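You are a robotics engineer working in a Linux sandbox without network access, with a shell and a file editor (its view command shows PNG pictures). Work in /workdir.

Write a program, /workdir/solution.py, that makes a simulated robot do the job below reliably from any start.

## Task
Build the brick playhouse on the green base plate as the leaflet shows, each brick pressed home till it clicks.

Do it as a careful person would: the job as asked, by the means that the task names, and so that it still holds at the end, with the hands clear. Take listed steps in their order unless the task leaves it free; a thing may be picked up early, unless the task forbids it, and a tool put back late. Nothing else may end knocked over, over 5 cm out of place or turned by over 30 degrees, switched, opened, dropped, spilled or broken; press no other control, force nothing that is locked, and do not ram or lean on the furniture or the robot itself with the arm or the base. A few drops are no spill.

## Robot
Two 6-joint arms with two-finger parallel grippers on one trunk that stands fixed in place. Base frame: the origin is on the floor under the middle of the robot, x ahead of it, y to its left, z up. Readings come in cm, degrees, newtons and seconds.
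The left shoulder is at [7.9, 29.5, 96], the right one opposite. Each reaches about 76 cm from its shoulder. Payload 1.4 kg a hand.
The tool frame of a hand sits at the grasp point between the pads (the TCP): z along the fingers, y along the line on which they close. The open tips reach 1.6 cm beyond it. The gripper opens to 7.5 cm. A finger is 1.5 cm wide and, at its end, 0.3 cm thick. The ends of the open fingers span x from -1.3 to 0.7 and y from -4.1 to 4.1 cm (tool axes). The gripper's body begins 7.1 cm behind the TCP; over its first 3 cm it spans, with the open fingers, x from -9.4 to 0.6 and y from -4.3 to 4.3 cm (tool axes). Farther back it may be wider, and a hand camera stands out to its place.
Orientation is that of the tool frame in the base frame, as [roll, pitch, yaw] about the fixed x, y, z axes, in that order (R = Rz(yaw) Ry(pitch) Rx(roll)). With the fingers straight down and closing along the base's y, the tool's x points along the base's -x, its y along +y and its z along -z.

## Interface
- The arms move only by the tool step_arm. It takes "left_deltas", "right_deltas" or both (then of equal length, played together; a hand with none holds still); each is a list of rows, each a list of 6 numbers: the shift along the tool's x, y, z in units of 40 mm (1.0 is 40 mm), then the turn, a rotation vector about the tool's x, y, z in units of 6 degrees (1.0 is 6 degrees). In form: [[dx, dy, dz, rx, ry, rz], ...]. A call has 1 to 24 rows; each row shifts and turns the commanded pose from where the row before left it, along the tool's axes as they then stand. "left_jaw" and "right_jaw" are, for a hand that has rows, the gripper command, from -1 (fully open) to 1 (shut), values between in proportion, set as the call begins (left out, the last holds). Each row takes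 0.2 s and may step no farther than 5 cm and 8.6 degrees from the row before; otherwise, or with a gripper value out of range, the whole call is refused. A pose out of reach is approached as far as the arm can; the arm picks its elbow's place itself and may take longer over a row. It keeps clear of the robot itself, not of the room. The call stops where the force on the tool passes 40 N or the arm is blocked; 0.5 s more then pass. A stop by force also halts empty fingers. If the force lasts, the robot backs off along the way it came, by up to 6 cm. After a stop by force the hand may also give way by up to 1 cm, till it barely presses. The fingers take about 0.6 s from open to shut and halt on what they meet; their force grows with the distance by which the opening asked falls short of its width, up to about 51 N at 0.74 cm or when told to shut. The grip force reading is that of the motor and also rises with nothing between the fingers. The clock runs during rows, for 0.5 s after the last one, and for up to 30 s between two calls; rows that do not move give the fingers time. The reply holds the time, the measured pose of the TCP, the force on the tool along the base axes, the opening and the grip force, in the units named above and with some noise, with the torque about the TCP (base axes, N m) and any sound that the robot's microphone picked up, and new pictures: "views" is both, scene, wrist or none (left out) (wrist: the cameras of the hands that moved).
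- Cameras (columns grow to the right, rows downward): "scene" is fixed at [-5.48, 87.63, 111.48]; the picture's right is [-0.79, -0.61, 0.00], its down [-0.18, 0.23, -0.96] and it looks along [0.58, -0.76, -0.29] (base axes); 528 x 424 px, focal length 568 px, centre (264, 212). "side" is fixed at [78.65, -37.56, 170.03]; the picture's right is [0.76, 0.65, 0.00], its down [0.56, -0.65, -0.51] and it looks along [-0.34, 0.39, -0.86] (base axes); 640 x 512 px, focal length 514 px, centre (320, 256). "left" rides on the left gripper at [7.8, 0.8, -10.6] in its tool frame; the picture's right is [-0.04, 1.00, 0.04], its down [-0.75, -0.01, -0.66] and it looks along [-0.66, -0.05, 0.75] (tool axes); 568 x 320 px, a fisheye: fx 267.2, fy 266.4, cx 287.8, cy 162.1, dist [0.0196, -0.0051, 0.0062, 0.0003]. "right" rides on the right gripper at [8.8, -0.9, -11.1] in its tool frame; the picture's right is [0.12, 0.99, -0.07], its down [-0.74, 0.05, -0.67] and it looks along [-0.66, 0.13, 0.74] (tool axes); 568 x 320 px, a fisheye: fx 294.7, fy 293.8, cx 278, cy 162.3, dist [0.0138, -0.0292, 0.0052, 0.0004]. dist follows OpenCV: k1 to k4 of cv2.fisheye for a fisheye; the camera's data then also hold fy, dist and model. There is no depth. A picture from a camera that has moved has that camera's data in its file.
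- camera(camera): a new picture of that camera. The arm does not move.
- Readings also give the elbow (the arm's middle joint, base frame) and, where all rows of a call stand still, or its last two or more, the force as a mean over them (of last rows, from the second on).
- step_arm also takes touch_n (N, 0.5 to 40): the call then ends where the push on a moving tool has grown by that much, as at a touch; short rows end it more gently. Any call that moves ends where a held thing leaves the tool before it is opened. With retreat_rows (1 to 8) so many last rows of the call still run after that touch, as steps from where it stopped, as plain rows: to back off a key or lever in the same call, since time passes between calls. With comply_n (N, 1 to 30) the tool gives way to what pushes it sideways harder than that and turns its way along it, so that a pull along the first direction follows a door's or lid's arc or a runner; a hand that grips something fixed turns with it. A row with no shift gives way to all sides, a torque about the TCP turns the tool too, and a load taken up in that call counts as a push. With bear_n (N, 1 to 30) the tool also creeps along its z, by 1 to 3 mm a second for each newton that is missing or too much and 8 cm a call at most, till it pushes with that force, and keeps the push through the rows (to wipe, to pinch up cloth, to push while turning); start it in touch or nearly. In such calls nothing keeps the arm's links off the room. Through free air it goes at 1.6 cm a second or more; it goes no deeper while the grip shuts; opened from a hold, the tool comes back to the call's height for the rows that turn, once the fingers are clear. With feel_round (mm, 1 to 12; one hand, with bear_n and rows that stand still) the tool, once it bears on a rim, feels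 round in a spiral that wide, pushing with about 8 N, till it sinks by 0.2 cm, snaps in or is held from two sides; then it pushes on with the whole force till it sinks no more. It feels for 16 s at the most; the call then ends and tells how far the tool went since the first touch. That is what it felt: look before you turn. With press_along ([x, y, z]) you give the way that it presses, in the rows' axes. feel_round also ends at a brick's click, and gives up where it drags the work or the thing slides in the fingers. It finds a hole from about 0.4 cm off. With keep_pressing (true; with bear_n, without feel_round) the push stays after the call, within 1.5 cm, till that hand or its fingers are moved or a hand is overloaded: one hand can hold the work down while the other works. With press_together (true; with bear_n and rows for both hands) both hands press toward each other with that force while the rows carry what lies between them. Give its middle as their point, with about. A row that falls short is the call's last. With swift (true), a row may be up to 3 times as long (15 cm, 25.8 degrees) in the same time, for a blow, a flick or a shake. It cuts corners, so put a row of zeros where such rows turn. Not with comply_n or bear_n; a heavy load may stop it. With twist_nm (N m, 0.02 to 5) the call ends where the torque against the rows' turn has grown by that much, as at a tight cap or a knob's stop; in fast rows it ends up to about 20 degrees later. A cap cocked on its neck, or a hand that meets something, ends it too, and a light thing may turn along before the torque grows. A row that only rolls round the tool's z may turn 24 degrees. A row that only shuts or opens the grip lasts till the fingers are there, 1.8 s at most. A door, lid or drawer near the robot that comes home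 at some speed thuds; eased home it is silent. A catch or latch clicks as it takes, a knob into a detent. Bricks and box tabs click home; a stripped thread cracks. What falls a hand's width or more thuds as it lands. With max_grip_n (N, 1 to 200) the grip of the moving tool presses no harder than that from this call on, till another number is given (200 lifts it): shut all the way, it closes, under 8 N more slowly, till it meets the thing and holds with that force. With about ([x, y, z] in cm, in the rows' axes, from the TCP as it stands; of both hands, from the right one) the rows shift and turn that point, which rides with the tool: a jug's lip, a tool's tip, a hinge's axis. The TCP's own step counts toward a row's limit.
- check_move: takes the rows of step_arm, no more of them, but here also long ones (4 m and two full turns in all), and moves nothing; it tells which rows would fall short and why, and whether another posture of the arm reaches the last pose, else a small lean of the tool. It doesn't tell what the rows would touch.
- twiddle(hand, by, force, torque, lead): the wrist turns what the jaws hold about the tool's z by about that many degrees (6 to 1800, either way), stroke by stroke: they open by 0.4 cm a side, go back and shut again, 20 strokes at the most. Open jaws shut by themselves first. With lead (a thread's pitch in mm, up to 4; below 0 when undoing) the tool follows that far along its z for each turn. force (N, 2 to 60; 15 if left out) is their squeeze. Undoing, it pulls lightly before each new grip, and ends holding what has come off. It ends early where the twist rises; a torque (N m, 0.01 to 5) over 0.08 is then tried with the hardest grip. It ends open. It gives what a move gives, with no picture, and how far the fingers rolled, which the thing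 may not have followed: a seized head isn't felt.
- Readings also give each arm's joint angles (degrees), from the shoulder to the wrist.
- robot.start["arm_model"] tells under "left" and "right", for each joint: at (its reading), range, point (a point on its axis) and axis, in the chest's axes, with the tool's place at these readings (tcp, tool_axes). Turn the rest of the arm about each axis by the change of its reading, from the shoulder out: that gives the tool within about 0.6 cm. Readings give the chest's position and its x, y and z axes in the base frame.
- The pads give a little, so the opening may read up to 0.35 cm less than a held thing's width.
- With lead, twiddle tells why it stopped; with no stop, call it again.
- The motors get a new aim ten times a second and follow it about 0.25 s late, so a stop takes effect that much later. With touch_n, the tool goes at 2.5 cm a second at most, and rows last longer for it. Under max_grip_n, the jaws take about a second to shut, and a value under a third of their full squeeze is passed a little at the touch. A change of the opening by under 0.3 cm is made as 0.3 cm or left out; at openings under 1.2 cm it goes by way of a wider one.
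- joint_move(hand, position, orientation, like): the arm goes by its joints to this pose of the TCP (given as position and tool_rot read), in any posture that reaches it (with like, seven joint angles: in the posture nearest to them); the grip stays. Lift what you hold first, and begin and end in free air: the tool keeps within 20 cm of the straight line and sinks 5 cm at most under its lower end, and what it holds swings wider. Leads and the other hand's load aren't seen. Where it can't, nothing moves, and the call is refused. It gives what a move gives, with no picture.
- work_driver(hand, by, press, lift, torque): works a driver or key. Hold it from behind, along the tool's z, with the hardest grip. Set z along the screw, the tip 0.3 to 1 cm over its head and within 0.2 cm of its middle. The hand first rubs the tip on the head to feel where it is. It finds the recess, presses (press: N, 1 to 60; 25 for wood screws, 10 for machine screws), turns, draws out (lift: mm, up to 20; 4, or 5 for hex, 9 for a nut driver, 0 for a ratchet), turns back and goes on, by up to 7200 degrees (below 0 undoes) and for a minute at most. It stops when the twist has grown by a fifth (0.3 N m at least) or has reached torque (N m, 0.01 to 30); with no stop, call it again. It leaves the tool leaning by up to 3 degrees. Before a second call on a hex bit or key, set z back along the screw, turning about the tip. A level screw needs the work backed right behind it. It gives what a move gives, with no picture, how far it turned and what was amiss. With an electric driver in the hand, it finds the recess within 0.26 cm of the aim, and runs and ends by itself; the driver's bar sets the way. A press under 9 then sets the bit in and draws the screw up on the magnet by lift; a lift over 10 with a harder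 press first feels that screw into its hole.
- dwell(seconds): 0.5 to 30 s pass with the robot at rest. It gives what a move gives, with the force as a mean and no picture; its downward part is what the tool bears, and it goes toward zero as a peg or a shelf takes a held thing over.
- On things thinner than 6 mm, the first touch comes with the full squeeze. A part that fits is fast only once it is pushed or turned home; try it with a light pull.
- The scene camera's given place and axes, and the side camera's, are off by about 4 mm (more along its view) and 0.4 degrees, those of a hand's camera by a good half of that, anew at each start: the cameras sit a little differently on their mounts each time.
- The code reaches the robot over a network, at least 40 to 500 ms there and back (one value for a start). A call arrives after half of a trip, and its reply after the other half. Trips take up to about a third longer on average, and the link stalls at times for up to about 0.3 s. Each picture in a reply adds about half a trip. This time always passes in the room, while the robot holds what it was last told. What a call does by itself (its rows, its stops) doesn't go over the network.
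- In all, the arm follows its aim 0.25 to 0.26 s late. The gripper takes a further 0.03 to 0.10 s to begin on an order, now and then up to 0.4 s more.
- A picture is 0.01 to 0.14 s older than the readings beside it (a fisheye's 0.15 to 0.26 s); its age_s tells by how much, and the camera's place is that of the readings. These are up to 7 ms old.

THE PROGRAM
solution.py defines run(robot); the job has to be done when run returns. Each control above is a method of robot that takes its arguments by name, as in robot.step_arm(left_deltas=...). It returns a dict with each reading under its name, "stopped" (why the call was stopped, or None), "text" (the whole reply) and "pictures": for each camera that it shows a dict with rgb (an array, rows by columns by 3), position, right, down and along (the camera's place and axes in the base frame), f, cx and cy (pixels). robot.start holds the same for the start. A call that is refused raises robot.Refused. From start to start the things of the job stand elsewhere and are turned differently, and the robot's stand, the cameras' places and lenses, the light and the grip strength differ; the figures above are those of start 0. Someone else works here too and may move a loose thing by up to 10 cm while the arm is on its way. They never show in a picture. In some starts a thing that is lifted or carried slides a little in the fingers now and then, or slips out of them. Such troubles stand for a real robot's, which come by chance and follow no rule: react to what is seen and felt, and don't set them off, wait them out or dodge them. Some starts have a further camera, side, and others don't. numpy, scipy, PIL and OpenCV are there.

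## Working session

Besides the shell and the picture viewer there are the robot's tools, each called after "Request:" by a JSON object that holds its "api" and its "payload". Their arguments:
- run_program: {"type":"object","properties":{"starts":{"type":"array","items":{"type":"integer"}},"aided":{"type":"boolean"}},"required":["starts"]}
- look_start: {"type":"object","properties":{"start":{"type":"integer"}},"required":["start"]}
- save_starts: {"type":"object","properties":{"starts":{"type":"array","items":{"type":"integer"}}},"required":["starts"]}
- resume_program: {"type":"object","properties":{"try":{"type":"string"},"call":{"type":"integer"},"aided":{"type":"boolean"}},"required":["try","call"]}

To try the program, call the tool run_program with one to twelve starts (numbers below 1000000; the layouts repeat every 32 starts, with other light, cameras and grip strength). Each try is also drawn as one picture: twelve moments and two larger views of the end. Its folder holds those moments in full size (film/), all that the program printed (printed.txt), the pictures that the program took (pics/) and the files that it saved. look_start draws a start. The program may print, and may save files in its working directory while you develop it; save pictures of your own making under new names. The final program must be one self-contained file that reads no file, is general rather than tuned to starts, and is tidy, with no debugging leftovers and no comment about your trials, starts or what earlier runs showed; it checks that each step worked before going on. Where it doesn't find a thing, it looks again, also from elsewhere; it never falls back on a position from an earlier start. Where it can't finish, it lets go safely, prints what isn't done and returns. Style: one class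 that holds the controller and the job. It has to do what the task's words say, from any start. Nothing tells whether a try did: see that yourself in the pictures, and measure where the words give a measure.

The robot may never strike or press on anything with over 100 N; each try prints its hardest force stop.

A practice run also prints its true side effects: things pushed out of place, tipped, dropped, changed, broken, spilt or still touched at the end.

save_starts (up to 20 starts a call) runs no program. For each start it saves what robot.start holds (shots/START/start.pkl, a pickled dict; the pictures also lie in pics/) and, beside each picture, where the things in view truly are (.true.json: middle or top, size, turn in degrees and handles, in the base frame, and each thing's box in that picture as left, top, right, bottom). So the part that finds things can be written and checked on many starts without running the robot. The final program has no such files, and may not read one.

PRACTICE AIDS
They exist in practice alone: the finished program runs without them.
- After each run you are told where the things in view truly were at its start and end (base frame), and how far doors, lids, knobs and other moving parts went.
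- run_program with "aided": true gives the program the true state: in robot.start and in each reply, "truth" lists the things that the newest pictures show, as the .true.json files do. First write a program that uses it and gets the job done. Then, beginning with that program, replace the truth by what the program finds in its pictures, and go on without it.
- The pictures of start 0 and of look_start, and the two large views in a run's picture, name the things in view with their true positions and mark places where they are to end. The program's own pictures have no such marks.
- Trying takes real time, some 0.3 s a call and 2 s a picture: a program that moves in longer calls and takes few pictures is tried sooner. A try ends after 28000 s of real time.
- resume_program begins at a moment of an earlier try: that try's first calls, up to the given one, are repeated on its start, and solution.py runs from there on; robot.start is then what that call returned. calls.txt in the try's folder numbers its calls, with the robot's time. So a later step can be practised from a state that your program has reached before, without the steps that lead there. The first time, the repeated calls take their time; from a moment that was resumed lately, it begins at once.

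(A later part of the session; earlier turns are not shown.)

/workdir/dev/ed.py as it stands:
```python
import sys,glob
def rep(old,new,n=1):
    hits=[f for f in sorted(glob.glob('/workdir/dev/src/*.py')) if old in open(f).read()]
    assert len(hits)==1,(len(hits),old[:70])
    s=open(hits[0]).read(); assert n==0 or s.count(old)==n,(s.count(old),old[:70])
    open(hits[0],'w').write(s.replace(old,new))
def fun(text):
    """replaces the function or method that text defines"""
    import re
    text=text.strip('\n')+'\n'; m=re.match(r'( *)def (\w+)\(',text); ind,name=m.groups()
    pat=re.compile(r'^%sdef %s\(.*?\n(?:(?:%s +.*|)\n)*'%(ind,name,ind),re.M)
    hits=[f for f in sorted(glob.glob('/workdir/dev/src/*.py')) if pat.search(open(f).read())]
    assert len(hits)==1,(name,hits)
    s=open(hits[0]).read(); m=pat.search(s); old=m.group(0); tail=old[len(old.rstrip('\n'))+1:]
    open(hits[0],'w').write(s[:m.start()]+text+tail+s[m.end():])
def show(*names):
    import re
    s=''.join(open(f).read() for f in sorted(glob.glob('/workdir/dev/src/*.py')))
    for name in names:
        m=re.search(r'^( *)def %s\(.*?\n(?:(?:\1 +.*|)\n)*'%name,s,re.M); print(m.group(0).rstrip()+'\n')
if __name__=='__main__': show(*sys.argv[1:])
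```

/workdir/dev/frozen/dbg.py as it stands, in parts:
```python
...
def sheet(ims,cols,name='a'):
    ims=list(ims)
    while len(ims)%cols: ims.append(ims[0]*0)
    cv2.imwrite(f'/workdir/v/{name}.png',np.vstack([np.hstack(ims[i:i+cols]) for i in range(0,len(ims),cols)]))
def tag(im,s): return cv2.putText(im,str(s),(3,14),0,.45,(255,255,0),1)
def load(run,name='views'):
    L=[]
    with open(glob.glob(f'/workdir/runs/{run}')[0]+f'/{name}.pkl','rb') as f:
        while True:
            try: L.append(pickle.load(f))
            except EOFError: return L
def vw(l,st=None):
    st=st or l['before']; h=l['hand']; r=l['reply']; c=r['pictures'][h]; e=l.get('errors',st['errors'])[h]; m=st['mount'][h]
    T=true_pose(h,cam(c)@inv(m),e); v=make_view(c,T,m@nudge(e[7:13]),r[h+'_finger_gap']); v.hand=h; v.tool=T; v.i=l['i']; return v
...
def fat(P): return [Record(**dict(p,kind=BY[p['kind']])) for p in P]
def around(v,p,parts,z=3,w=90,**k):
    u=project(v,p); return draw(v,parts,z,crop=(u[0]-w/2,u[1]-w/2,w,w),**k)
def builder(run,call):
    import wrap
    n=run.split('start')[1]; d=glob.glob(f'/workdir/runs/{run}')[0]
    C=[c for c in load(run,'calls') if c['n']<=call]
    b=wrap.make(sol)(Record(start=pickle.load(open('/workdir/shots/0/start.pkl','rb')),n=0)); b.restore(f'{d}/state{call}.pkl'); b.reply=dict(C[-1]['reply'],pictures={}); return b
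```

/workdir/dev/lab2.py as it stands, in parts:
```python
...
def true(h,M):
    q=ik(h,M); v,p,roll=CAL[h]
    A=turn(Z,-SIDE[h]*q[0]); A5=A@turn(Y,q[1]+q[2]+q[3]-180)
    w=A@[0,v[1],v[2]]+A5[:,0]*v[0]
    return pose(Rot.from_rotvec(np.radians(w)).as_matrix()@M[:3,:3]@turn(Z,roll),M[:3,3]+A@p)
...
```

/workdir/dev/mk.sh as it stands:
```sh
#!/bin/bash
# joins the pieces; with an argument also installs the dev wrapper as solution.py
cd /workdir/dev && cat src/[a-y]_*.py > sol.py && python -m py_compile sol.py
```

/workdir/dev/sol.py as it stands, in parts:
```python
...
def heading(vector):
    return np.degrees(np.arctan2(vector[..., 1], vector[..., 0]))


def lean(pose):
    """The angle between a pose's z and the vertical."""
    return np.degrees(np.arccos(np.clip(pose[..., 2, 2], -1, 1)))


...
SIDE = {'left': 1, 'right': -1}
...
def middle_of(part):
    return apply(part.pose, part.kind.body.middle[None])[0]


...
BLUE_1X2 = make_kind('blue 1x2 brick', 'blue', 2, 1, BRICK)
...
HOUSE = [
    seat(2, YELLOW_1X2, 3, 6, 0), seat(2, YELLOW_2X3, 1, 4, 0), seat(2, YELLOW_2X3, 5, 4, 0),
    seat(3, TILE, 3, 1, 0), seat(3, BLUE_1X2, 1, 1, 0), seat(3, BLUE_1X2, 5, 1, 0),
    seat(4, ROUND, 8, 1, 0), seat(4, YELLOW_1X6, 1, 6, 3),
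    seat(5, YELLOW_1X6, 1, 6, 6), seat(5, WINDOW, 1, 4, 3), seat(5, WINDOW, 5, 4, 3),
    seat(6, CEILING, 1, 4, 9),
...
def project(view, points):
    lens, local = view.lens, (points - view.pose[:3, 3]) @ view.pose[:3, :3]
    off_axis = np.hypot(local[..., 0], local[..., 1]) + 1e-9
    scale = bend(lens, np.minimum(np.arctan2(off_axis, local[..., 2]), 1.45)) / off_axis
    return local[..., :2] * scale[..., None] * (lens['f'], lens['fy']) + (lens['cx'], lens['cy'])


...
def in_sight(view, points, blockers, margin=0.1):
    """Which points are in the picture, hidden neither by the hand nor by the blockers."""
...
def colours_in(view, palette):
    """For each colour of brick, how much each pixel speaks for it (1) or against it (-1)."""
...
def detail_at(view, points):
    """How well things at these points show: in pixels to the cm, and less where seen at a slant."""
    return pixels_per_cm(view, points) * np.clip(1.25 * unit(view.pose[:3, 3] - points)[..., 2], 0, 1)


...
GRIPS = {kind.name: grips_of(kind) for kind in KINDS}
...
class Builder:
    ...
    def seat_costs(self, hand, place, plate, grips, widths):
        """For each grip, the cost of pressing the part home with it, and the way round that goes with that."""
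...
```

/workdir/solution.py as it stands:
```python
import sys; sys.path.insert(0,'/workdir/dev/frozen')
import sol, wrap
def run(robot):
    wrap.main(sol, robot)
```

```bash
cd /workdir; ./sm '024*'; sort -k2 -n /tmp/mem.txt | tail -1; cat runs/024*/tb.txt | grep -v "^    " | tail -20
```

```text
## 024_start101 {}
0@0:  0@2:  0@47:  0@47:p..cE  1@67:p..cE  2@86:p.....Eh2  3@123:p..Ech1  4@150:p...cE  5@171:p....cE  6@191:pDp.....cE  7@230:p..cE  8@247:p?pDp..cE <there is no way to grip the yellow 1x6 brick>  9@288:p............cE  10@321:p..cE  11@340:p..Eh2  12@369:p..................cE  13@405:p...Ech1  14@428:p....cE  15@454:p...Ech1  16@479:p...cE  17@500:p..cE  18@518:
[519|166] END built 18 t 1119.7 cpu 70 MB 490
## 024_start102 {}
0@0:  0@2:  0@40:pDpDpD?pDpDpDpDpDpDpDpDS <the base plate has been moved>  0@225:pDp........cE  1@267:p....Ech1  2@296:pDp......cE  3@335:p?pDp..Ech1 <the grey tile is not where it was>  4@383:p...cE  5@405:pDp..cE  6@442:p..cE!c  7@465:p....Ec  8@486:p.....cE  9@505:p..cE  10@523:pDp..cE!ch1  11@564:p..Eh2  12@597:pDp...cE  13@633:p.....Eh2  14@667:p......Ech1  15@693:pDp...Ech1  16@734:pDp....Ech1  17@773:p..cE  18@792:
[793|208] END built 18 t 1497.6 cpu 85 MB 416
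## 024_start110 {}
0@0:  0@2:  0@52:  0@52:p.....cE  1@78:p....Ech1  2@103:p...cE  3@125:p...Ech1  4@148:p?p..........cE <the blue 1x2 brick is not where it was>  5@195:? <blue 1x2 brick (step 3), red round brick (step 4), yellow 1x6 brick (step 4), yellow 1x6 brick (step 5), white window (step 5), white window (step 5), white 3x6 plate (st>  5@281:
[282|100] END built 5 t 817.8 cpu 45 MB 468
## 024_start113 {}
0@0:  0@2:  0@38:pDpD#?pDpDS <the base plate has not come along>  0@139:p..cE  1@161:p..cE  2@177:p...cE!  3@199:pDpDp..Ech1  4@264:p.....cE  5@286:pDp..cE  6@327:p..cE  7@349:p???????? <the grey tile is not where it was|there is no way to bring the yellow 1x6 brick to its seat|EXC KeyboardInterrupt()>
[362|88] END built 7 t 659.9 cpu 48 MB 311
## 024_start115 {'grey tile': 1, 'white 3x6 plate': 1}
0@0:  0@2:  0@37:  0@37:p..cE  1@58:p..cE  2@79:p....cE  3@99:p..Ech1  4@129:p..cEch1  5@159:p?p........cE <the blue 1x2 brick is not where it was>  6@187:p..cE  7@205:p.......cE  8@229:p?p?p##?p?p?p?p?? <the pictures of the yellow 1x6 brick do not agree|the right arm was stopped: stopped in row 3 (right hand): the held thing left the tool; the commanded pose is now the me>
[335|102] END built 8 t 884.9 cpu 65 MB 529
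## 024_start119 {}
0@0:  0@2:  0@46:pDpD#SS  0@102:pDp...Ech1  1@152:p...cE  2@175:pDp...Ech1  3@219:p..Ech1  4@251:p..............cE  5@285:pDp...Ech1  6@335:p..cE  7@357:p..cE  8@380:pDp..cE  9@419:p..cE  10@441:pDp...cE!ch1  11@493:p....Ech1  12@523:pDp....Ech1  13@568:pDp..cEch1  14@611:pDp....Ech1  15@665:pDp......Ech2  16@726:pDp...Ech1  17@774:p...................cE  18@812:
[813|210] END built 18 t 1567.2 cpu 80 MB 450
## 024_start125 {'blue 1x2 brick': -1}
0@0:  0@2:  0@63:pDp?pDS <the white 3x6 plate is not where it was>  0@117:p..cE  1@138:p.?..cE <the yellow 2x3 brick is not over its seat>  2@159:pDp.....cE  3@197:pDp..Eh1  4@245:p....cE  5@266:pDp...?ch1 <the base plate is not where it was; letting go, as the studs may hold the brick>  6@308:pDp..cE  7@342:p...cE  8@363:pDp..cE  9@397:p......Ech1  10@427:p......cE  11@449:p...Eh2  12@483:pDp..............cE  13@535:p....Ech1  14@559:p......Ech1  15@588:p...Ech1  16@611:pDp...cE  17@652:p..cE  18@675:
[676|194] END built 18 t 1429.2 cpu 98 MB 391
## 024_start99 {'orange slope': -1}
0@0:  0@2:  0@66:  0@66:p.....cEc  1@90:p....cE  2@113:p..cE  3@137:p...Ech1  4@166:p...cE  5@185:p...cEch1  6@214:p..cE  7@231:p.............c.E  8@261:pDp..cE  9@298:p##?p..........Ech1 <the left arm was stopped: out of reach>  10@334:p##?pDp...cE <the left arm was stopped: out of reach>  11@368:pDp..Eh1  12@410:pDp..cE  13@451:p.....Ech1  14@481:p...Eh2  15@511:p....Ech1  16@536:p?p?p?pD?Dp...cE <the orange slope is not where it was|there is no clear way for the right arm>  17@595:p..!.Ech5  18@643:
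[644|191] END built 18 t 1320.2 cpu 85 MB 560
22:48:12 1989 1994
  File "/workdir/dev/frozen/wrap.py", line 51, in persist
  File "/workdir/dev/frozen/sol.py", line 1867, in persist
  File "/workdir/dev/frozen/sol.py", line 1852, in next_brick
  File "/workdir/dev/frozen/sol.py", line 1809, in fetch
  File "/workdir/dev/frozen/sol.py", line 1340, in find
LookupError: no blue 1x2 brick is to be found
Traceback (most recent call last):
  File "/workdir/dev/frozen/wrap.py", line 87, in main
  File "/workdir/dev/frozen/sol.py", line 1901, in build
  File "/workdir/dev/frozen/wrap.py", line 51, in persist
  File "/workdir/dev/frozen/sol.py", line 1865, in persist
  File "/workdir/dev/frozen/wrap.py", line 55, in recover
KeyboardInterrupt
Traceback (most recent call last):
  File "/workdir/dev/frozen/wrap.py", line 87, in main
  File "/workdir/dev/frozen/sol.py", line 1901, in build
  File "/workdir/dev/frozen/wrap.py", line 51, in persist
  File "/workdir/dev/frozen/sol.py", line 1865, in persist
  File "/workdir/dev/frozen/wrap.py", line 55, in recover
KeyboardInterrupt
```

View /workdir/runs/024_start99/film.png

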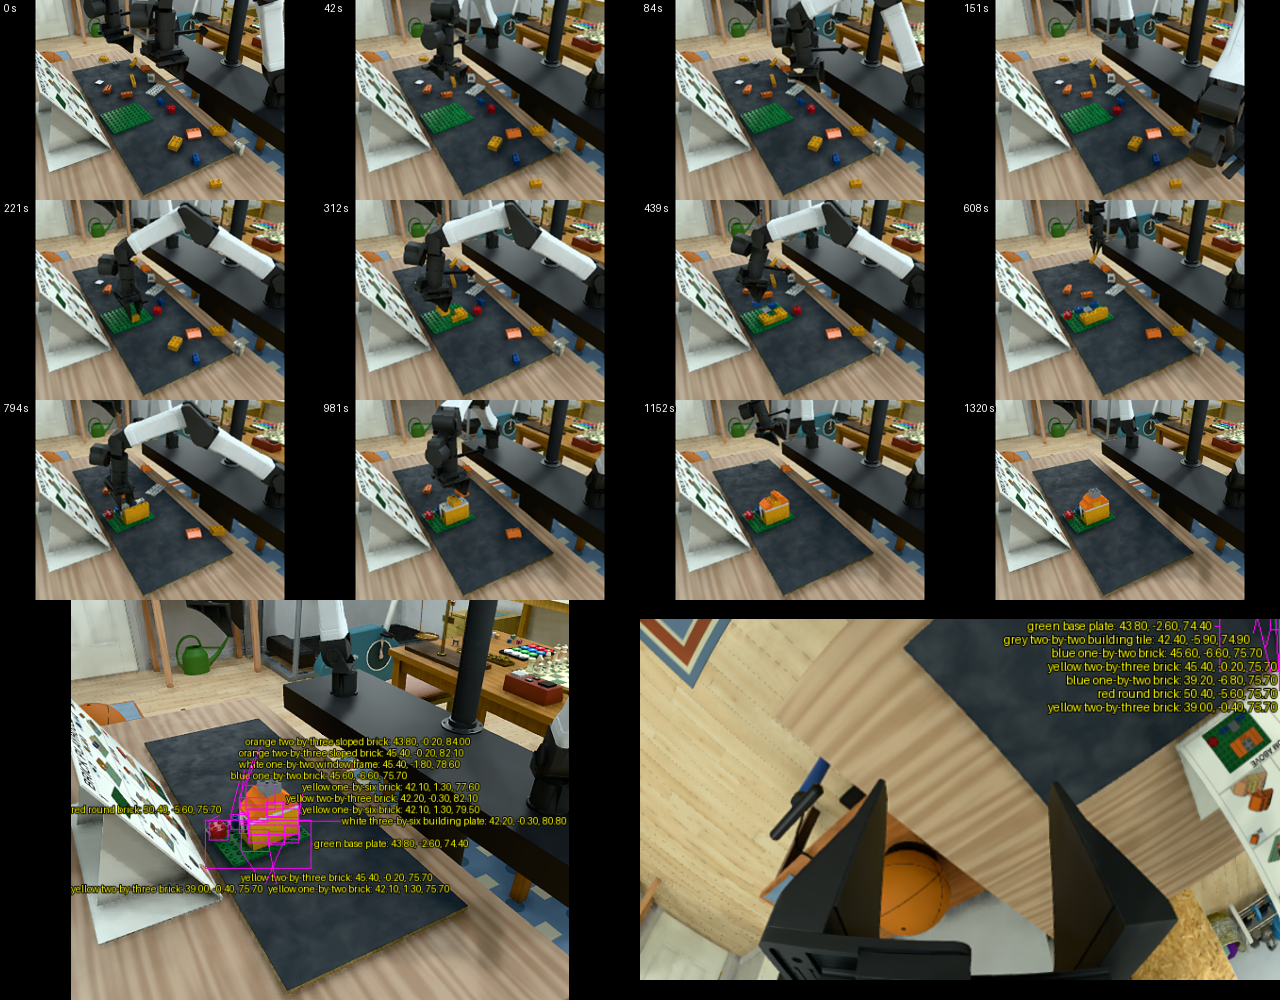

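```bash
cd /workdir; cat dev/dbg.py dev/pv; sed -n '/=== 4 /,$p' runs/024_start110/log.txt | grep -v "seat\|held sc" | cut -c1-170
```

```text
import sys,pickle,glob,json,time; sys.path.insert(0,'/workdir/dev')
from sol import *
import sol
np.set_printoptions(precision=2, suppress=True, linewidth=190)
NAMES={'green base plate':PLATE,'yellow two-by-three brick':YELLOW_2X3,'yellow one-by-two brick':YELLOW_1X2,'grey two-by-two building tile':TILE,'blue one-by-two brick':BLUE_1X2,'yellow one-by-six brick':YELLOW_1X6,'red round brick':ROUND,'white one-by-two window frame':WINDOW,'white three-by-six building plate':CEILING,'orange two-by-three sloped brick':SLOPE}
def rd(r,h):
    T=shift(r[h+'_position']); T[:3,:3]=Rotation.from_euler('xyz',r[h+'_tool_rot'],degrees=True).as_matrix(); return T
def cam(c):
    T=shift(c['position']); T[:3,:3]=np.array([c['right'],c['down'],c['along']]).T; return T
def tpart(t):
    k=NAMES[t['name']]
    return Record(kind=k,pose=shift(*t['centre'][:2],t['foot_top_z'][0])@turn(Z,t['yaw']+(90 if k is YELLOW_2X3 else 0)),t=t)
def draw(view,parts,z=3,blockers=(),crop=None,label=True,mask=True):
    im=cv2.resize(view.lens['rgb'][...,::-1],None,fx=z,fy=z,interpolation=cv2.INTER_CUBIC)
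    if mask:
        m=cv2.resize(view.open.view(np.uint8),None,fx=z,fy=z,interpolation=cv2.INTER_NEAREST)
        cv2.drawContours(im,cv2.findContours(m,cv2.RETR_LIST,cv2.CHAIN_APPROX_SIMPLE)[0],-1,(255,128,0),1)
    for p in parts:
        P,_,o,S=visible_features(view,p,[q for q in (*parts,*blockers) if q is not p])
        for u in project(view,np.vstack([P,S])): cv2.circle(im,tuple(np.rint(((u+.5)*z-.5)*8).astype(int)),6 if z>1.6 else 2,(255,0,255),-1,cv2.LINE_AA,3)
        if label and len(P):
            u=project(view,P); cv2.putText(im,p.kind.name.split()[1][:4]+(' %d'%(100*p.score) if hasattr(p,'score') else ''),(int(u[:,0].min()*z),int(u[:,1].max()*z+11)),0,.4,(0,255,0),1)
    if crop is not None:
        x,y,w,h=[int(c*z) for c in crop]; im=cv2.copyMakeBorder(im,h,h,w,w,0); im=im[y+h:y+2*h,x+w:x+2*w]
        if im.shape[:2]!=(h,w): im=np.zeros((h,w,3),'u1')
    return np.ascontiguousarray(im)
def sheet(ims,cols,name='a'):
    ims=list(ims)
    while len(ims)%cols: ims.append(ims[0]*0)
    cv2.imwrite(f'/workdir/v/{name}.png',np.vstack([np.hstack(ims[i:i+cols]) for i in range(0,len(ims),cols)]))
def tag(im,s): return cv2.putText(im,str(s),(3,14),0,.45,(255,255,0),1)
def load(run,name='views'):
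    L=[]
    with open(glob.glob(f'/workdir/runs/{run}')[0]+f'/{name}.pkl','rb') as f:
        while True:
            try: L.append(pickle.load(f))
            except EOFError: return L
def vw(l,st=None):
    st=st or l['before']; h=l['hand']; r=l['reply']; c=r['pictures'][h]; e=l.get('errors',st['errors'])[h]; m=st['mount'][h]
    T=true_pose(h,cam(c)@inv(m),e); v=make_view(c,T,m@nudge(e[7:13]),r[h+'_finger_gap']); v.hand=h; v.tool=T; v.i=l['i']; return v
BY={k.name:k for k in KINDS+[PLATE]}
def fat(P): return [Record(**dict(p,kind=BY[p['kind']])) for p in P]
def around(v,p,parts,z=3,w=90,**k):
    u=project(v,p); return draw(v,parts,z,crop=(u[0]-w/2,u[1]-w/2,w,w),**k)
def builder(run,call):
    import wrap
    n=run.split('start')[1]; d=glob.glob(f'/workdir/runs/{run}')[0]
    C=[c for c in load(run,'calls') if c['n']<=call]
    b=wrap.make(sol)(Record(start=pickle.load(open('/workdir/shots/0/start.pkl','rb')),n=0)); b.restore(f'{d}/state{call}.pkl'); b.reply=dict(C[-1]['reply'],pictures={}); return b
#!/usr/bin/env python3
"""pv run:i,j,k ... [z=1] [raw]: pictures with the model as it was before"""
from dbg import *
ims=[]; z=[float(a[2:]) for a in sys.argv if a.startswith('z=')]; z=z[0] if z else .75; crop=[eval(a[2:]) for a in sys.argv if a.startswith('c=')]; crop=crop[0] if crop else None
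for a in sys.argv[1:]:
    if ':' not in a: continue
    r,idx=a.split(':'); L=load(r)
    for i in eval('[%s]'%idx):
        l=L[i]; v=vw(l); st=L[i+1]['before'] if 'after' in sys.argv and i+1<len(L) else l['before']; P=[]
        if 'raw' not in sys.argv and l['plate'] is not None:
            P=standing(l['plate'],HOUSE[:st['built']])*('house' in sys.argv)+fat(st['loose'])+([Record(kind=BY[st['held']['kind']],pose=v.tool@st['held']['pose'])] if st['held'] else [])
        ims.append(tag(draw(v,P,z,crop=crop,mask=False),f"{r.split('start')[1]}:{i} c{l['call']} {l['hand'][0]} st{l['studs']}"))
sheet(ims,min(len(ims),max(1,1300//ims[0].shape[1])))
[148|50] === 4 blue 1x2 brick t 386.1 cpu 25 min 8.7
[157|53] pick blue 1x2 brick [54.15 15.33 75.61] lean 0 sc 0.80
step 3: the blue 1x2 brick is not where it was; trying again
[168|57] pick blue 1x2 brick [52.76 22.55 75.69] lean 0 sc 0.88
[175|58]   grip left sc 0.88 slant 12 miss [0.07 0.02 0.15] {'left': 0.01, 'right': 0.19}
[191|69]      heard click
[191|69]   engaged True ['click'] slant 10
[195|70]   HOME ['click'] 0
[195|70] === 5 blue 1x2 brick t 524.5 cpu 32 min 13.0
Giving up, as no blue 1x2 brick is to be found. Not pressed home: blue 1x2 brick (step 3), red round brick (step 4), yellow 1x6 brick (step 4), yellow 1x6 brick (step 5),
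[281|100] === 5 getting the hands clear t 813.9 cpu 45 min 16.5
[282|100] END built 5 t 817.8 cpu 45 MB 468
```

```bash
cd /workdir; python - <<'EOF'
import cv2,numpy as np
ims=[]
for r in ('024_start115','024_start113'):
    im=cv2.imread(f'runs/{r}/film.png')[600:,70:570]; ims.append(cv2.resize(im[80:340,60:460],None,fx=1.7,fy=1.7,interpolation=cv2.INTER_CUBIC))
cv2.imwrite('v/a.png',np.hstack(ims))
EOF
ls runs/024_start115 runs/024_start115/film | head -40
```

```text
runs/024_start115:
calls.pkl
calls.txt
film
film.png
log.txt
pics
printed.txt
solution.py
state.pkl
state0.pkl
state110.pkl
state129.pkl
state144.pkl
state159.pkl
state172.pkl
state187.pkl
state195.pkl
state2.pkl
state205.pkl
state215.pkl
state229.pkl
state37.pkl
state45.pkl
state58.pkl
state68.pkl
state79.pkl
state87.pkl
state99.pkl
tb.txt
views.pkl

runs/024_start115/film:
00_0s.png
01_42s.png
02_66s.png
03_117s.png
04_151s.png
05_216s.png
06_267s.png
```

View /workdir/v/a.png

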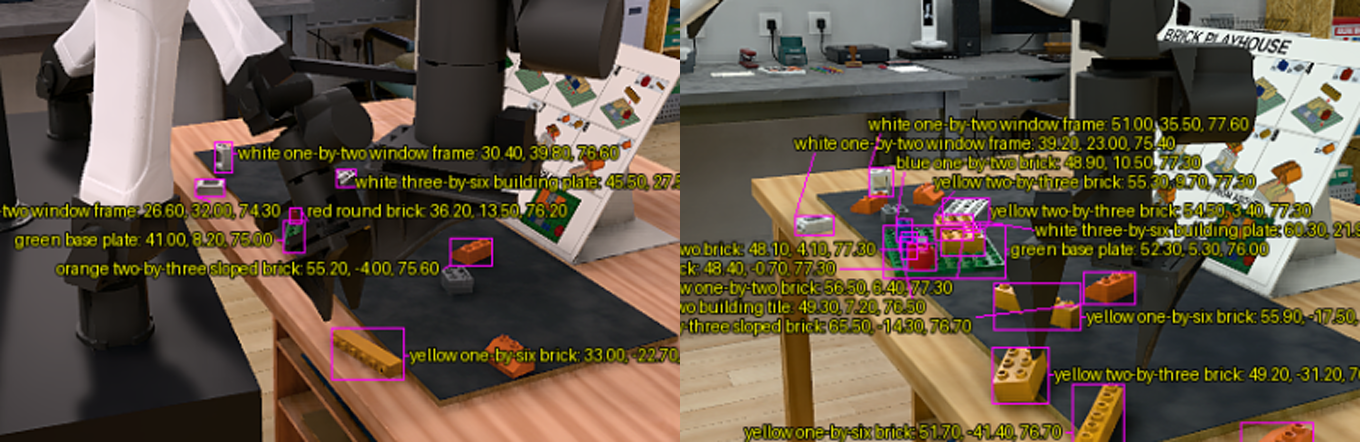

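```bash
cd /workdir; python - <<'EOF'
import json,glob
o=[]
for n in range(32):
    for f in glob.glob(f'shots/{n}/**/*.true.json',recursive=True):
        d=json.load(open(f)); d=d if isinstance(d,list) else d.get('things',d)
        t=[t for t in d if 'base plate' in t['name']]
        if t: o.append(round(t[0]['yaw'])); break
print(sorted(o))
EOF
cd dev; python - <<'EOF'
from dbg import *
L=load('024_start110'); p=np.array([37.8,49.6,74.8])
for l in L:
    v=vw(l); u=project(v,p)
    b=[(middle_of(q).round(1).tolist(),round(q.score,2)) for q in fat(l['before']['loose']) if q.kind is BLUE_1X2]
    if in_sight(v,p[None],[])[0] and detail_at(v,p)>5: print(l['i'],l['hand'],u.round(),round(float(detail_at(v,p)),1),b)
print(L[-1]['before']['mat'])
EOF
```

```text
[-179, -175, -162, -157, -136, -110, -98, -97, -93, -91, -90, -88, -86, -85, -84, -82, -78, -46, -26, -13, -1, 3, 3, 18, 82, 84, 95, 98, 119, 157, 168, 172]
14 left [362. 200.] 9.6 []
19 left [225.  40.] 12.8 [([54.2, 15.3, 75.6], np.float64(0.8))]
20 left [535. 105.] 8.3 [([54.2, 15.3, 75.6], np.float64(0.8)), ([38.2, 48.4, 74.3], np.float64(0.79))]
21 left [188. 114.] 17.0 [([38.2, 48.4, 74.3], np.float64(0.79)), ([54.2, 15.3, 75.6], np.float64(0.8))]
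22 left [187. 133.] 17.9 [([38.0, 48.7, 74.1], np.float64(0.8)), ([54.2, 15.3, 75.6], np.float64(0.8))]
29 left [421.  70.] 15.6 [([38.0, 48.7, 74.1], np.float64(0.8)), ([54.2, 15.3, 75.6], np.float64(0.8))]
30 left [428.  74.] 16.2 [([54.2, 15.3, 75.6], np.float64(0.8)), ([37.7, 49.0, 74.5], np.float64(0.72))]
50 left [286.  77.] 15.5 [([54.2, 15.3, 75.6], np.float64(0.8)), ([37.7, 49.0, 74.5], np.float64(0.72))]
72 left [536.  68.] 6.3 []
80 left [454. 159.] 9.3 []
81 left [367. 220.] 7.2 []
98 left [61. 39.] 10.5 []
namespace(pose=array([[ 1.  , -0.09,  0.  , 44.14],
       [ 0.09,  1.  ,  0.  ,  2.01],
       [ 0.  ,  0.  ,  1.  , 74.75],
       [ 0.  ,  0.  ,  0.  ,  1.  ]]), half=array([16.02, 41.83]))
```

```bash
cd /workdir; cd dev; python - <<'EOF'
from dbg import *
L=load('024_start110'); p=np.array([37.8,49.6,74.8]); ims=[];ms=[]
for i in (21,29,30,50,80,98):
    l=L[i]; v=vw(l); st=L[i+1]['before']
    ims.append(tag(around(v,p,fat(st['loose']),2,100,mask=False),i))
    c=colours_in(v,st['palette'][v.hand])['blue']; v.lens=dict(v.lens,rgb=np.repeat(((c+1)*127).astype('u1')[...,None],3,2)); ms.append(around(v,p,[],2,100,mask=False))
sheet(ims+ms,6)
EOF
python ed.py colours_in palette_of supports slide_onto make_view detail_at
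```

```text
def colours_in(view, palette):
    """For each colour of brick, how much each pixel speaks for it (1) or against it (-1)."""
    tint = view.tint / palette.tint
    red, green, blue = np.moveaxis(tint / tint.sum(axis=2, keepdims=True), 2, 0)
    warmth, green, light = red - blue, green - 1 / 3, np.log(view.light / palette.light)
    warm = (warmth - max(0.37, palette.wood + 0.1)) / 0.05
    signs = {'yellow': [warm, (green + 0.005) / 0.015],
             'orange': [warm, (0.02 - green) / 0.015, (green + 0.11) / 0.02],
             'red': [(warmth - 0.25) / 0.05, (-0.085 - green) / 0.03],
             'blue': [(-0.14 - warmth) / 0.05, (0.07 - green) / 0.03],
             'grey': [(min(0.15, 0.035 + palette.wood / 2) - warmth) / 0.02, (warmth + 0.06) / 0.02,
                      (0.03 - np.abs(green)) / 0.01, (light - 0.27) / 0.1]}
    colours = {colour: np.clip(np.min(terms, axis=0), -1, 1).astype(np.float32) for colour, terms in signs.items()}
    for evidence in colours.values():
        evidence[ndimage.binary_fill_holes(evidence > 0) & (evidence <= 0)] = 0.5
    return colours

def palette_of(views, mat):
    """How the mat and the table look to one camera."""
    places = apply(mat.pose, grid(np.arange(-mat.half[0] - 5, mat.half[0]),
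                                  np.arange(-mat.half[1] - 8, mat.half[1] + 8), [0]))
    beyond = off_mat(mat, places)
    on, off = (np.median(np.vstack([
        sample(np.dstack([view.tint, view.light]), project(view, own))[in_sight(view, own, [])] for view in views]),
        axis=0) for own in (places[beyond < -1.5], places[beyond > 2]))
    wood = off[:3] / on[:3]
    return Record(tint=on[:3], light=on[3], wood=(wood[0] - wood[2]) / wood.sum())

def supports(mat, house, eye, point, radius):
    """What a part of that radius, seen in line with a point, may lie on: surfaces, and if they are surely level."""
    floor = shift(*point[:2], mat.pose[2, 3])
    beyond = float(off_mat(mat, point))
    found = [floor] * (beyond < 1) + [up(-MAT_THICKNESS) @ floor] * (beyond > 0)
    level = not -1 < beyond < radius + 0.5
    if not level:
        downhill = unit(off_mat(mat, point + 0.1 * np.eye(3)) - beyond)
        found += [up(-0.4) @ floor @ turn(np.cross(Z, downhill), angle) for angle in (14, 28)]
    for part in house[::-1]:
        top = middle_of(part)[2] + part.kind.size[2] / 2 + STUD_HEIGHT
        over = eye + (point - eye) * (top + 0.7 - eye[2]) / (point[2] - eye[2])
        beside = float(outside(part.kind.body, apply(inv(part.pose), over[None] - (0.8 + STUD_HEIGHT) * Z))[0])
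        if beside < radius:
            return found * (beside > 0) + [up(top - floor[2, 3]) @ floor, up(FLAT + STUD_HEIGHT) @ floor], False
    return found, level

def slide_onto(view, evidence, kind, poses, reach):
    """Slides each pose sideways to where its outline holds the most evidence; the best come first."""
    middles = apply(poses, kind.body.middle[None])[:, 0]
    cells_per_cm = min(4.5, 24 / kind.body.radius)
    centre, cell = project(view, middles[0]), pixels_per_cm(view, middles[0]) / cells_per_cm
    corners = apply(poses, kind.body.corners)
    outlines, upper = (project(view, corners) - centre) / cell, corners[..., 2] > corners[..., 2].min() + 0.3
    half, slide = int(np.abs(outlines).max()) + 2, int(reach * cells_per_cm)
    steps = np.arange(-half - slide, half + slide + 1) * cell
    patch = sample(evidence, centre + np.stack(np.meshgrid(steps, steps), axis=-1))
    gains, offsets = [], []
    for outline, top in zip(outlines - 0.45 * unit(outlines) + half, upper):
        template = sum(fill(np.zeros((2 * half + 1,) * 2, np.float32), face) for face in (outline, outline[top])) / 2
        _, gain, _, at = cv2.minMaxLoc(cv2.matchTemplate(patch, template, cv2.TM_CCORR))
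        gains.append(gain / cells_per_cm ** 2)
        offsets.append((np.array(at) - slide) * cell)
    moved = on_level(view, project(view, middles) + offsets, middles[:, 2:])
    order = np.argsort(gains)[::-1]
    return (shift(moved - middles) @ poses)[order], np.array(gains)[order]

def make_view(lens, tool, mount, gap):
    """A picture of a hand's camera, which sits at mount in the tool frame."""
    rgb = lens['rgb'].astype(np.float32)
    smooth = cv2.GaussianBlur(rgb, (0, 0), 0.9) + 12
    light = smooth.sum(axis=2)
    view = Record(lens=lens, tool=tool, pose=tool @ mount, rgb=cv2.GaussianBlur(rgb, (0, 0), 0.6),
                  shade=np.log(rgb.sum(axis=2) + 30), light=light, tint=smooth / light[..., None])
    view.open = past_hand(view, gap)
    return view

def detail_at(view, points):
    """How well things at these points show: in pixels to the cm, and less where seen at a slant."""
    return pixels_per_cm(view, points) * np.clip(1.25 * unit(view.pose[:3, 3] - points)[..., 2], 0, 1)
```

View /workdir/v/a.png

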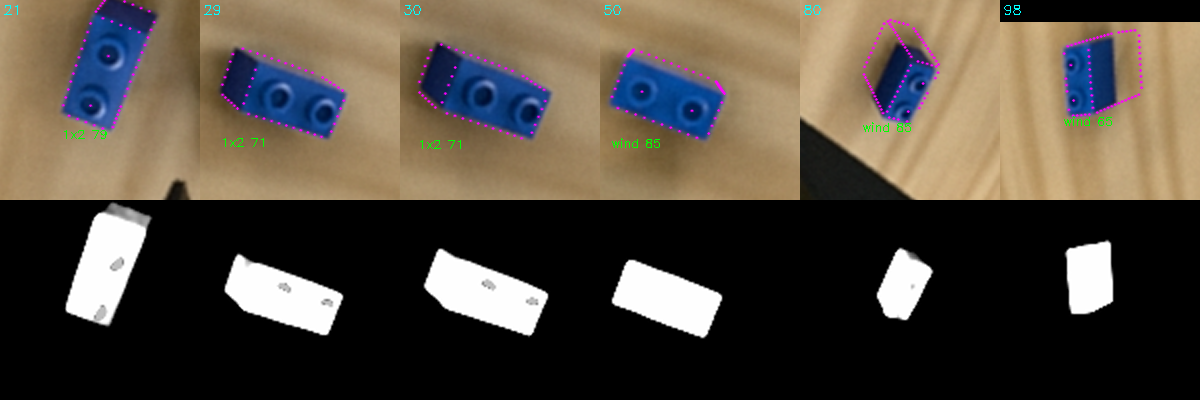

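```bash
cd /workdir/dev; python - <<'EOF'
from ed import *
rep('''    for evidence in colours.values():
        evidence[ndimage.binary_fill_holes(evidence > 0) & (evidence <= 0)] = 0.5
''','''    unclaimed = np.max(list(colours.values()), axis=0) <= 0
    for colour, evidence in colours.items():
        evidence[ndimage.binary_fill_holes(evidence > 0) & (unclaimed if colour == 'grey' else evidence <= 0)] = 0.5
''')
import re,glob,numpy as np
R=[]
for f in glob.glob('../runs/024*/log.txt'):
    T=open(f).read()
    for m in re.finditer(r'pick (.*?) \[.*\n.*\] +grip (\w+) sc (\S+) slant (\d+).*\n\[(\d+\|\d+)\] +held sc (\S+) \[(.*?)\]',T):
        R.append((m[1],f[17:21],m[5],float(m[6]),np.array(m[7].split(),float)))
D=np.array([r[4] for r in R]); print(len(D),D.mean(0).round(2),D.std(0).round(2))
for r in R:
    if abs(r[4][[0,2]]).max()>.45 or abs(r[4][4])>6: print(r)
EOF
sed -n '/=== 7 /,$p' ../runs/024_start113/log.txt | cut -c1-150; sed -n '/=== 8 /,$p' ../runs/024_start115/log.txt | cut -c1-150
```

```text
164 [-0.04  0.01  0.06  0.    0.14 -0.01] [0.11 0.15 0.08 0.01 1.46 0.16]
('yellow 1x6 brick', '125/', '372|101', 0.75, array([ 0.8 ,  0.14,  0.52,  0.  , 13.57,  0.  ]))
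('blue 1x2 brick', '113/', '303|72', 0.75, array([ 0.14, -0.09,  0.13, -0.  ,  8.38,  0.  ]))
[349|83] === 7 yellow 1x6 brick t 625.8 cpu 43 min 15.5
[353|85] pick grey tile [52.08 18.28 75.16] lean 3 sc 0.69
step 4: the grey tile is not where it was; trying again
step 4: there is no way to bring the yellow 1x6 brick to its seat; trying again
step 4: there is no way to bring the yellow 1x6 brick to its seat; trying again
step 4: there is no way to bring the yellow 1x6 brick to its seat; trying again
step 4: there is no way to bring the yellow 1x6 brick to its seat; trying again
step 4: there is no way to bring the yellow 1x6 brick to its seat; trying again
step 4: there is no way to bring the yellow 1x6 brick to its seat; trying again
EXC KeyboardInterrupt()
[362|88] END built 7 t 659.9 cpu 48 MB 311
[229|74] === 8 yellow 1x6 brick t 526.9 cpu 40 min 12.8
[229|74] pick yellow 1x6 brick [ 32.42 -23.14  74.26] lean 90 sc 0.75
step 5: the pictures of the yellow 1x6 brick do not agree; trying again
[249|80] pick yellow 1x6 brick [ 32.23 -23.34  74.22] lean 92 sc 0.75
step 5: the pictures of the yellow 1x6 brick do not agree; trying again
[273|86] pick yellow 1x6 brick [ 32.41 -23.28  74.34] lean 90 sc 0.77
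[287|89]   grip right sc 0.69 slant 45 miss [0.1  0.18 0.17] {'left': -0.38, 'right': -0.13}
   !! stopped stopped in row 3 (right hand): the held thing left the tool; the commanded pose is now the measured one 
step 5: the right arm was stopped: stopped in row 3 (right hand): the held thing left the tool; the commanded pose is now the measured one; trying aga
[292|90] pick yellow 1x6 brick [ 32.81 -22.74  74.23] lean 89 sc 0.76
step 5: the yellow 1x6 brick is not where it was; trying again
[301|92] pick yellow 1x6 brick [ 32.62 -22.67  74.15] lean 93 sc 0.76
step 5: the yellow 1x6 brick is not where it was; trying again
[319|97] pick yellow 1x6 brick [ 32.56 -22.69  74.26] lean 92 sc 0.77
step 5: the yellow 1x6 brick is not where it was; trying again
[329|100] pick yellow 1x6 brick [ 32.52 -22.63  74.25] lean 90 sc 0.76
step 5: the yellow 1x6 brick is not where it was; trying again
EXC KeyboardInterrupt()
[335|102] END built 8 t 884.9 cpu 65 MB 529
```

```bash
cd /workdir/dev; sh mk.sh; python - <<'EOF'
from dbg import *
b=builder('024_start113',349); place=HOUSE[7]
for p in b.loose: print(p.kind.name,middle_of(p),'lean %d sc %.2f'%(lean(p.pose),p.score))
g=GRIPS[place.kind.name]
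print(b.mat, b.plate[:3,3],heading(b.plate[:3,0]))
for h in SIDE:
    print(h,b.seat_costs(h,place,b.plate,g.poses,g.widths)[0].min())
    for drop in b.loose:
        L=b.loose; b.loose=[p for p in L if p is not drop]; c=b.seat_costs(h,place,b.plate,g.poses,g.widths)[0].min(); b.loose=L
        if c<100: print('  without',drop.kind.name,middle_of(drop),c)
EOF
./pv 024_start113:82,83,84,85,86,87 024_start115:74,75,76,88,89,90 after
```

```text
yellow 2x3 brick [ 49.13 -31.47  76.28] lean 17 sc 0.90
yellow 1x6 brick [ 51.54 -41.71  76.25] lean 1 sc 0.86
yellow 1x6 brick [ 55.79 -17.25  76.8 ] lean 0 sc 0.91
orange slope [ 65.42 -14.29  76.69] lean 0 sc 0.83
orange slope [ 63.23 -47.24  75.74] lean 0 sc 0.73
grey tile [52.08 18.28 75.16] lean 3 sc 0.69
dark grey 2x2 brick [49.96 19.8  76.22] lean 0 sc 0.79
white window [39.14 23.04 75.5 ] lean 88 sc 0.69
white 3x6 plate [60.47 22.07 75.66] lean 0 sc 0.91
orange slope [47.86 28.16 76.44] lean 1 sc 0.90
white 3x6 plate [77.16 16.84 76.67] lean 0 sc 0.64
orange slope [57.3  30.18 76.66] lean 0 sc 0.90
grey tile [34.56 35.86 75.31] lean 5 sc 0.52
white window [50.92 35.56 77.45] lean 0 sc 0.85
white window [33.16 39.32 76.02] lean 80 sc 0.62
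namespace(pose=array([[ 0.99, -0.12,  0.  , 62.02],
       [ 0.12,  0.99,  0.  , -0.28],
       [ 0.  ,  0.  ,  1.  , 75.81],
       [ 0.  ,  0.  ,  0.  ,  1.  ]]), half=array([15.72, 41.72])) [53.69  6.2  75.89] -86.5666048738112
left 2.7113214655175724
  without yellow 2x3 brick [ 49.13 -31.47  76.28] 2.7113214655175724
  without yellow 1x6 brick [ 51.54 -41.71  76.25] 2.7113214655175724
  without yellow 1x6 brick [ 55.79 -17.25  76.8 ] 2.7113214655175724
  without orange slope [ 65.42 -14.29  76.69] 2.7113214655175724
  without orange slope [ 63.23 -47.24  75.74] 2.7113214655175724
  without grey tile [52.08 18.28 75.16] 2.7113214655175724
  without dark grey 2x2 brick [49.96 19.8  76.22] 2.7113214655175724
  without white window [39.14 23.04 75.5 ] 2.7113214655175724
  without white 3x6 plate [60.47 22.07 75.66] 2.7113214655175724
  without orange slope [47.86 28.16 76.44] 2.7113214655175724
  without white 3x6 plate [77.16 16.84 76.67] 2.7113214655175724
  without orange slope [57.3  30.18 76.66] 2.7113214655175724
  without grey tile [34.56 35.86 75.31] 2.7113214655175724
  without white window [50.92 35.56 77.45] 2.7113214655175724
  without white window [33.16 39.32 76.02] 2.7113214655175724
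right 2000.0
```

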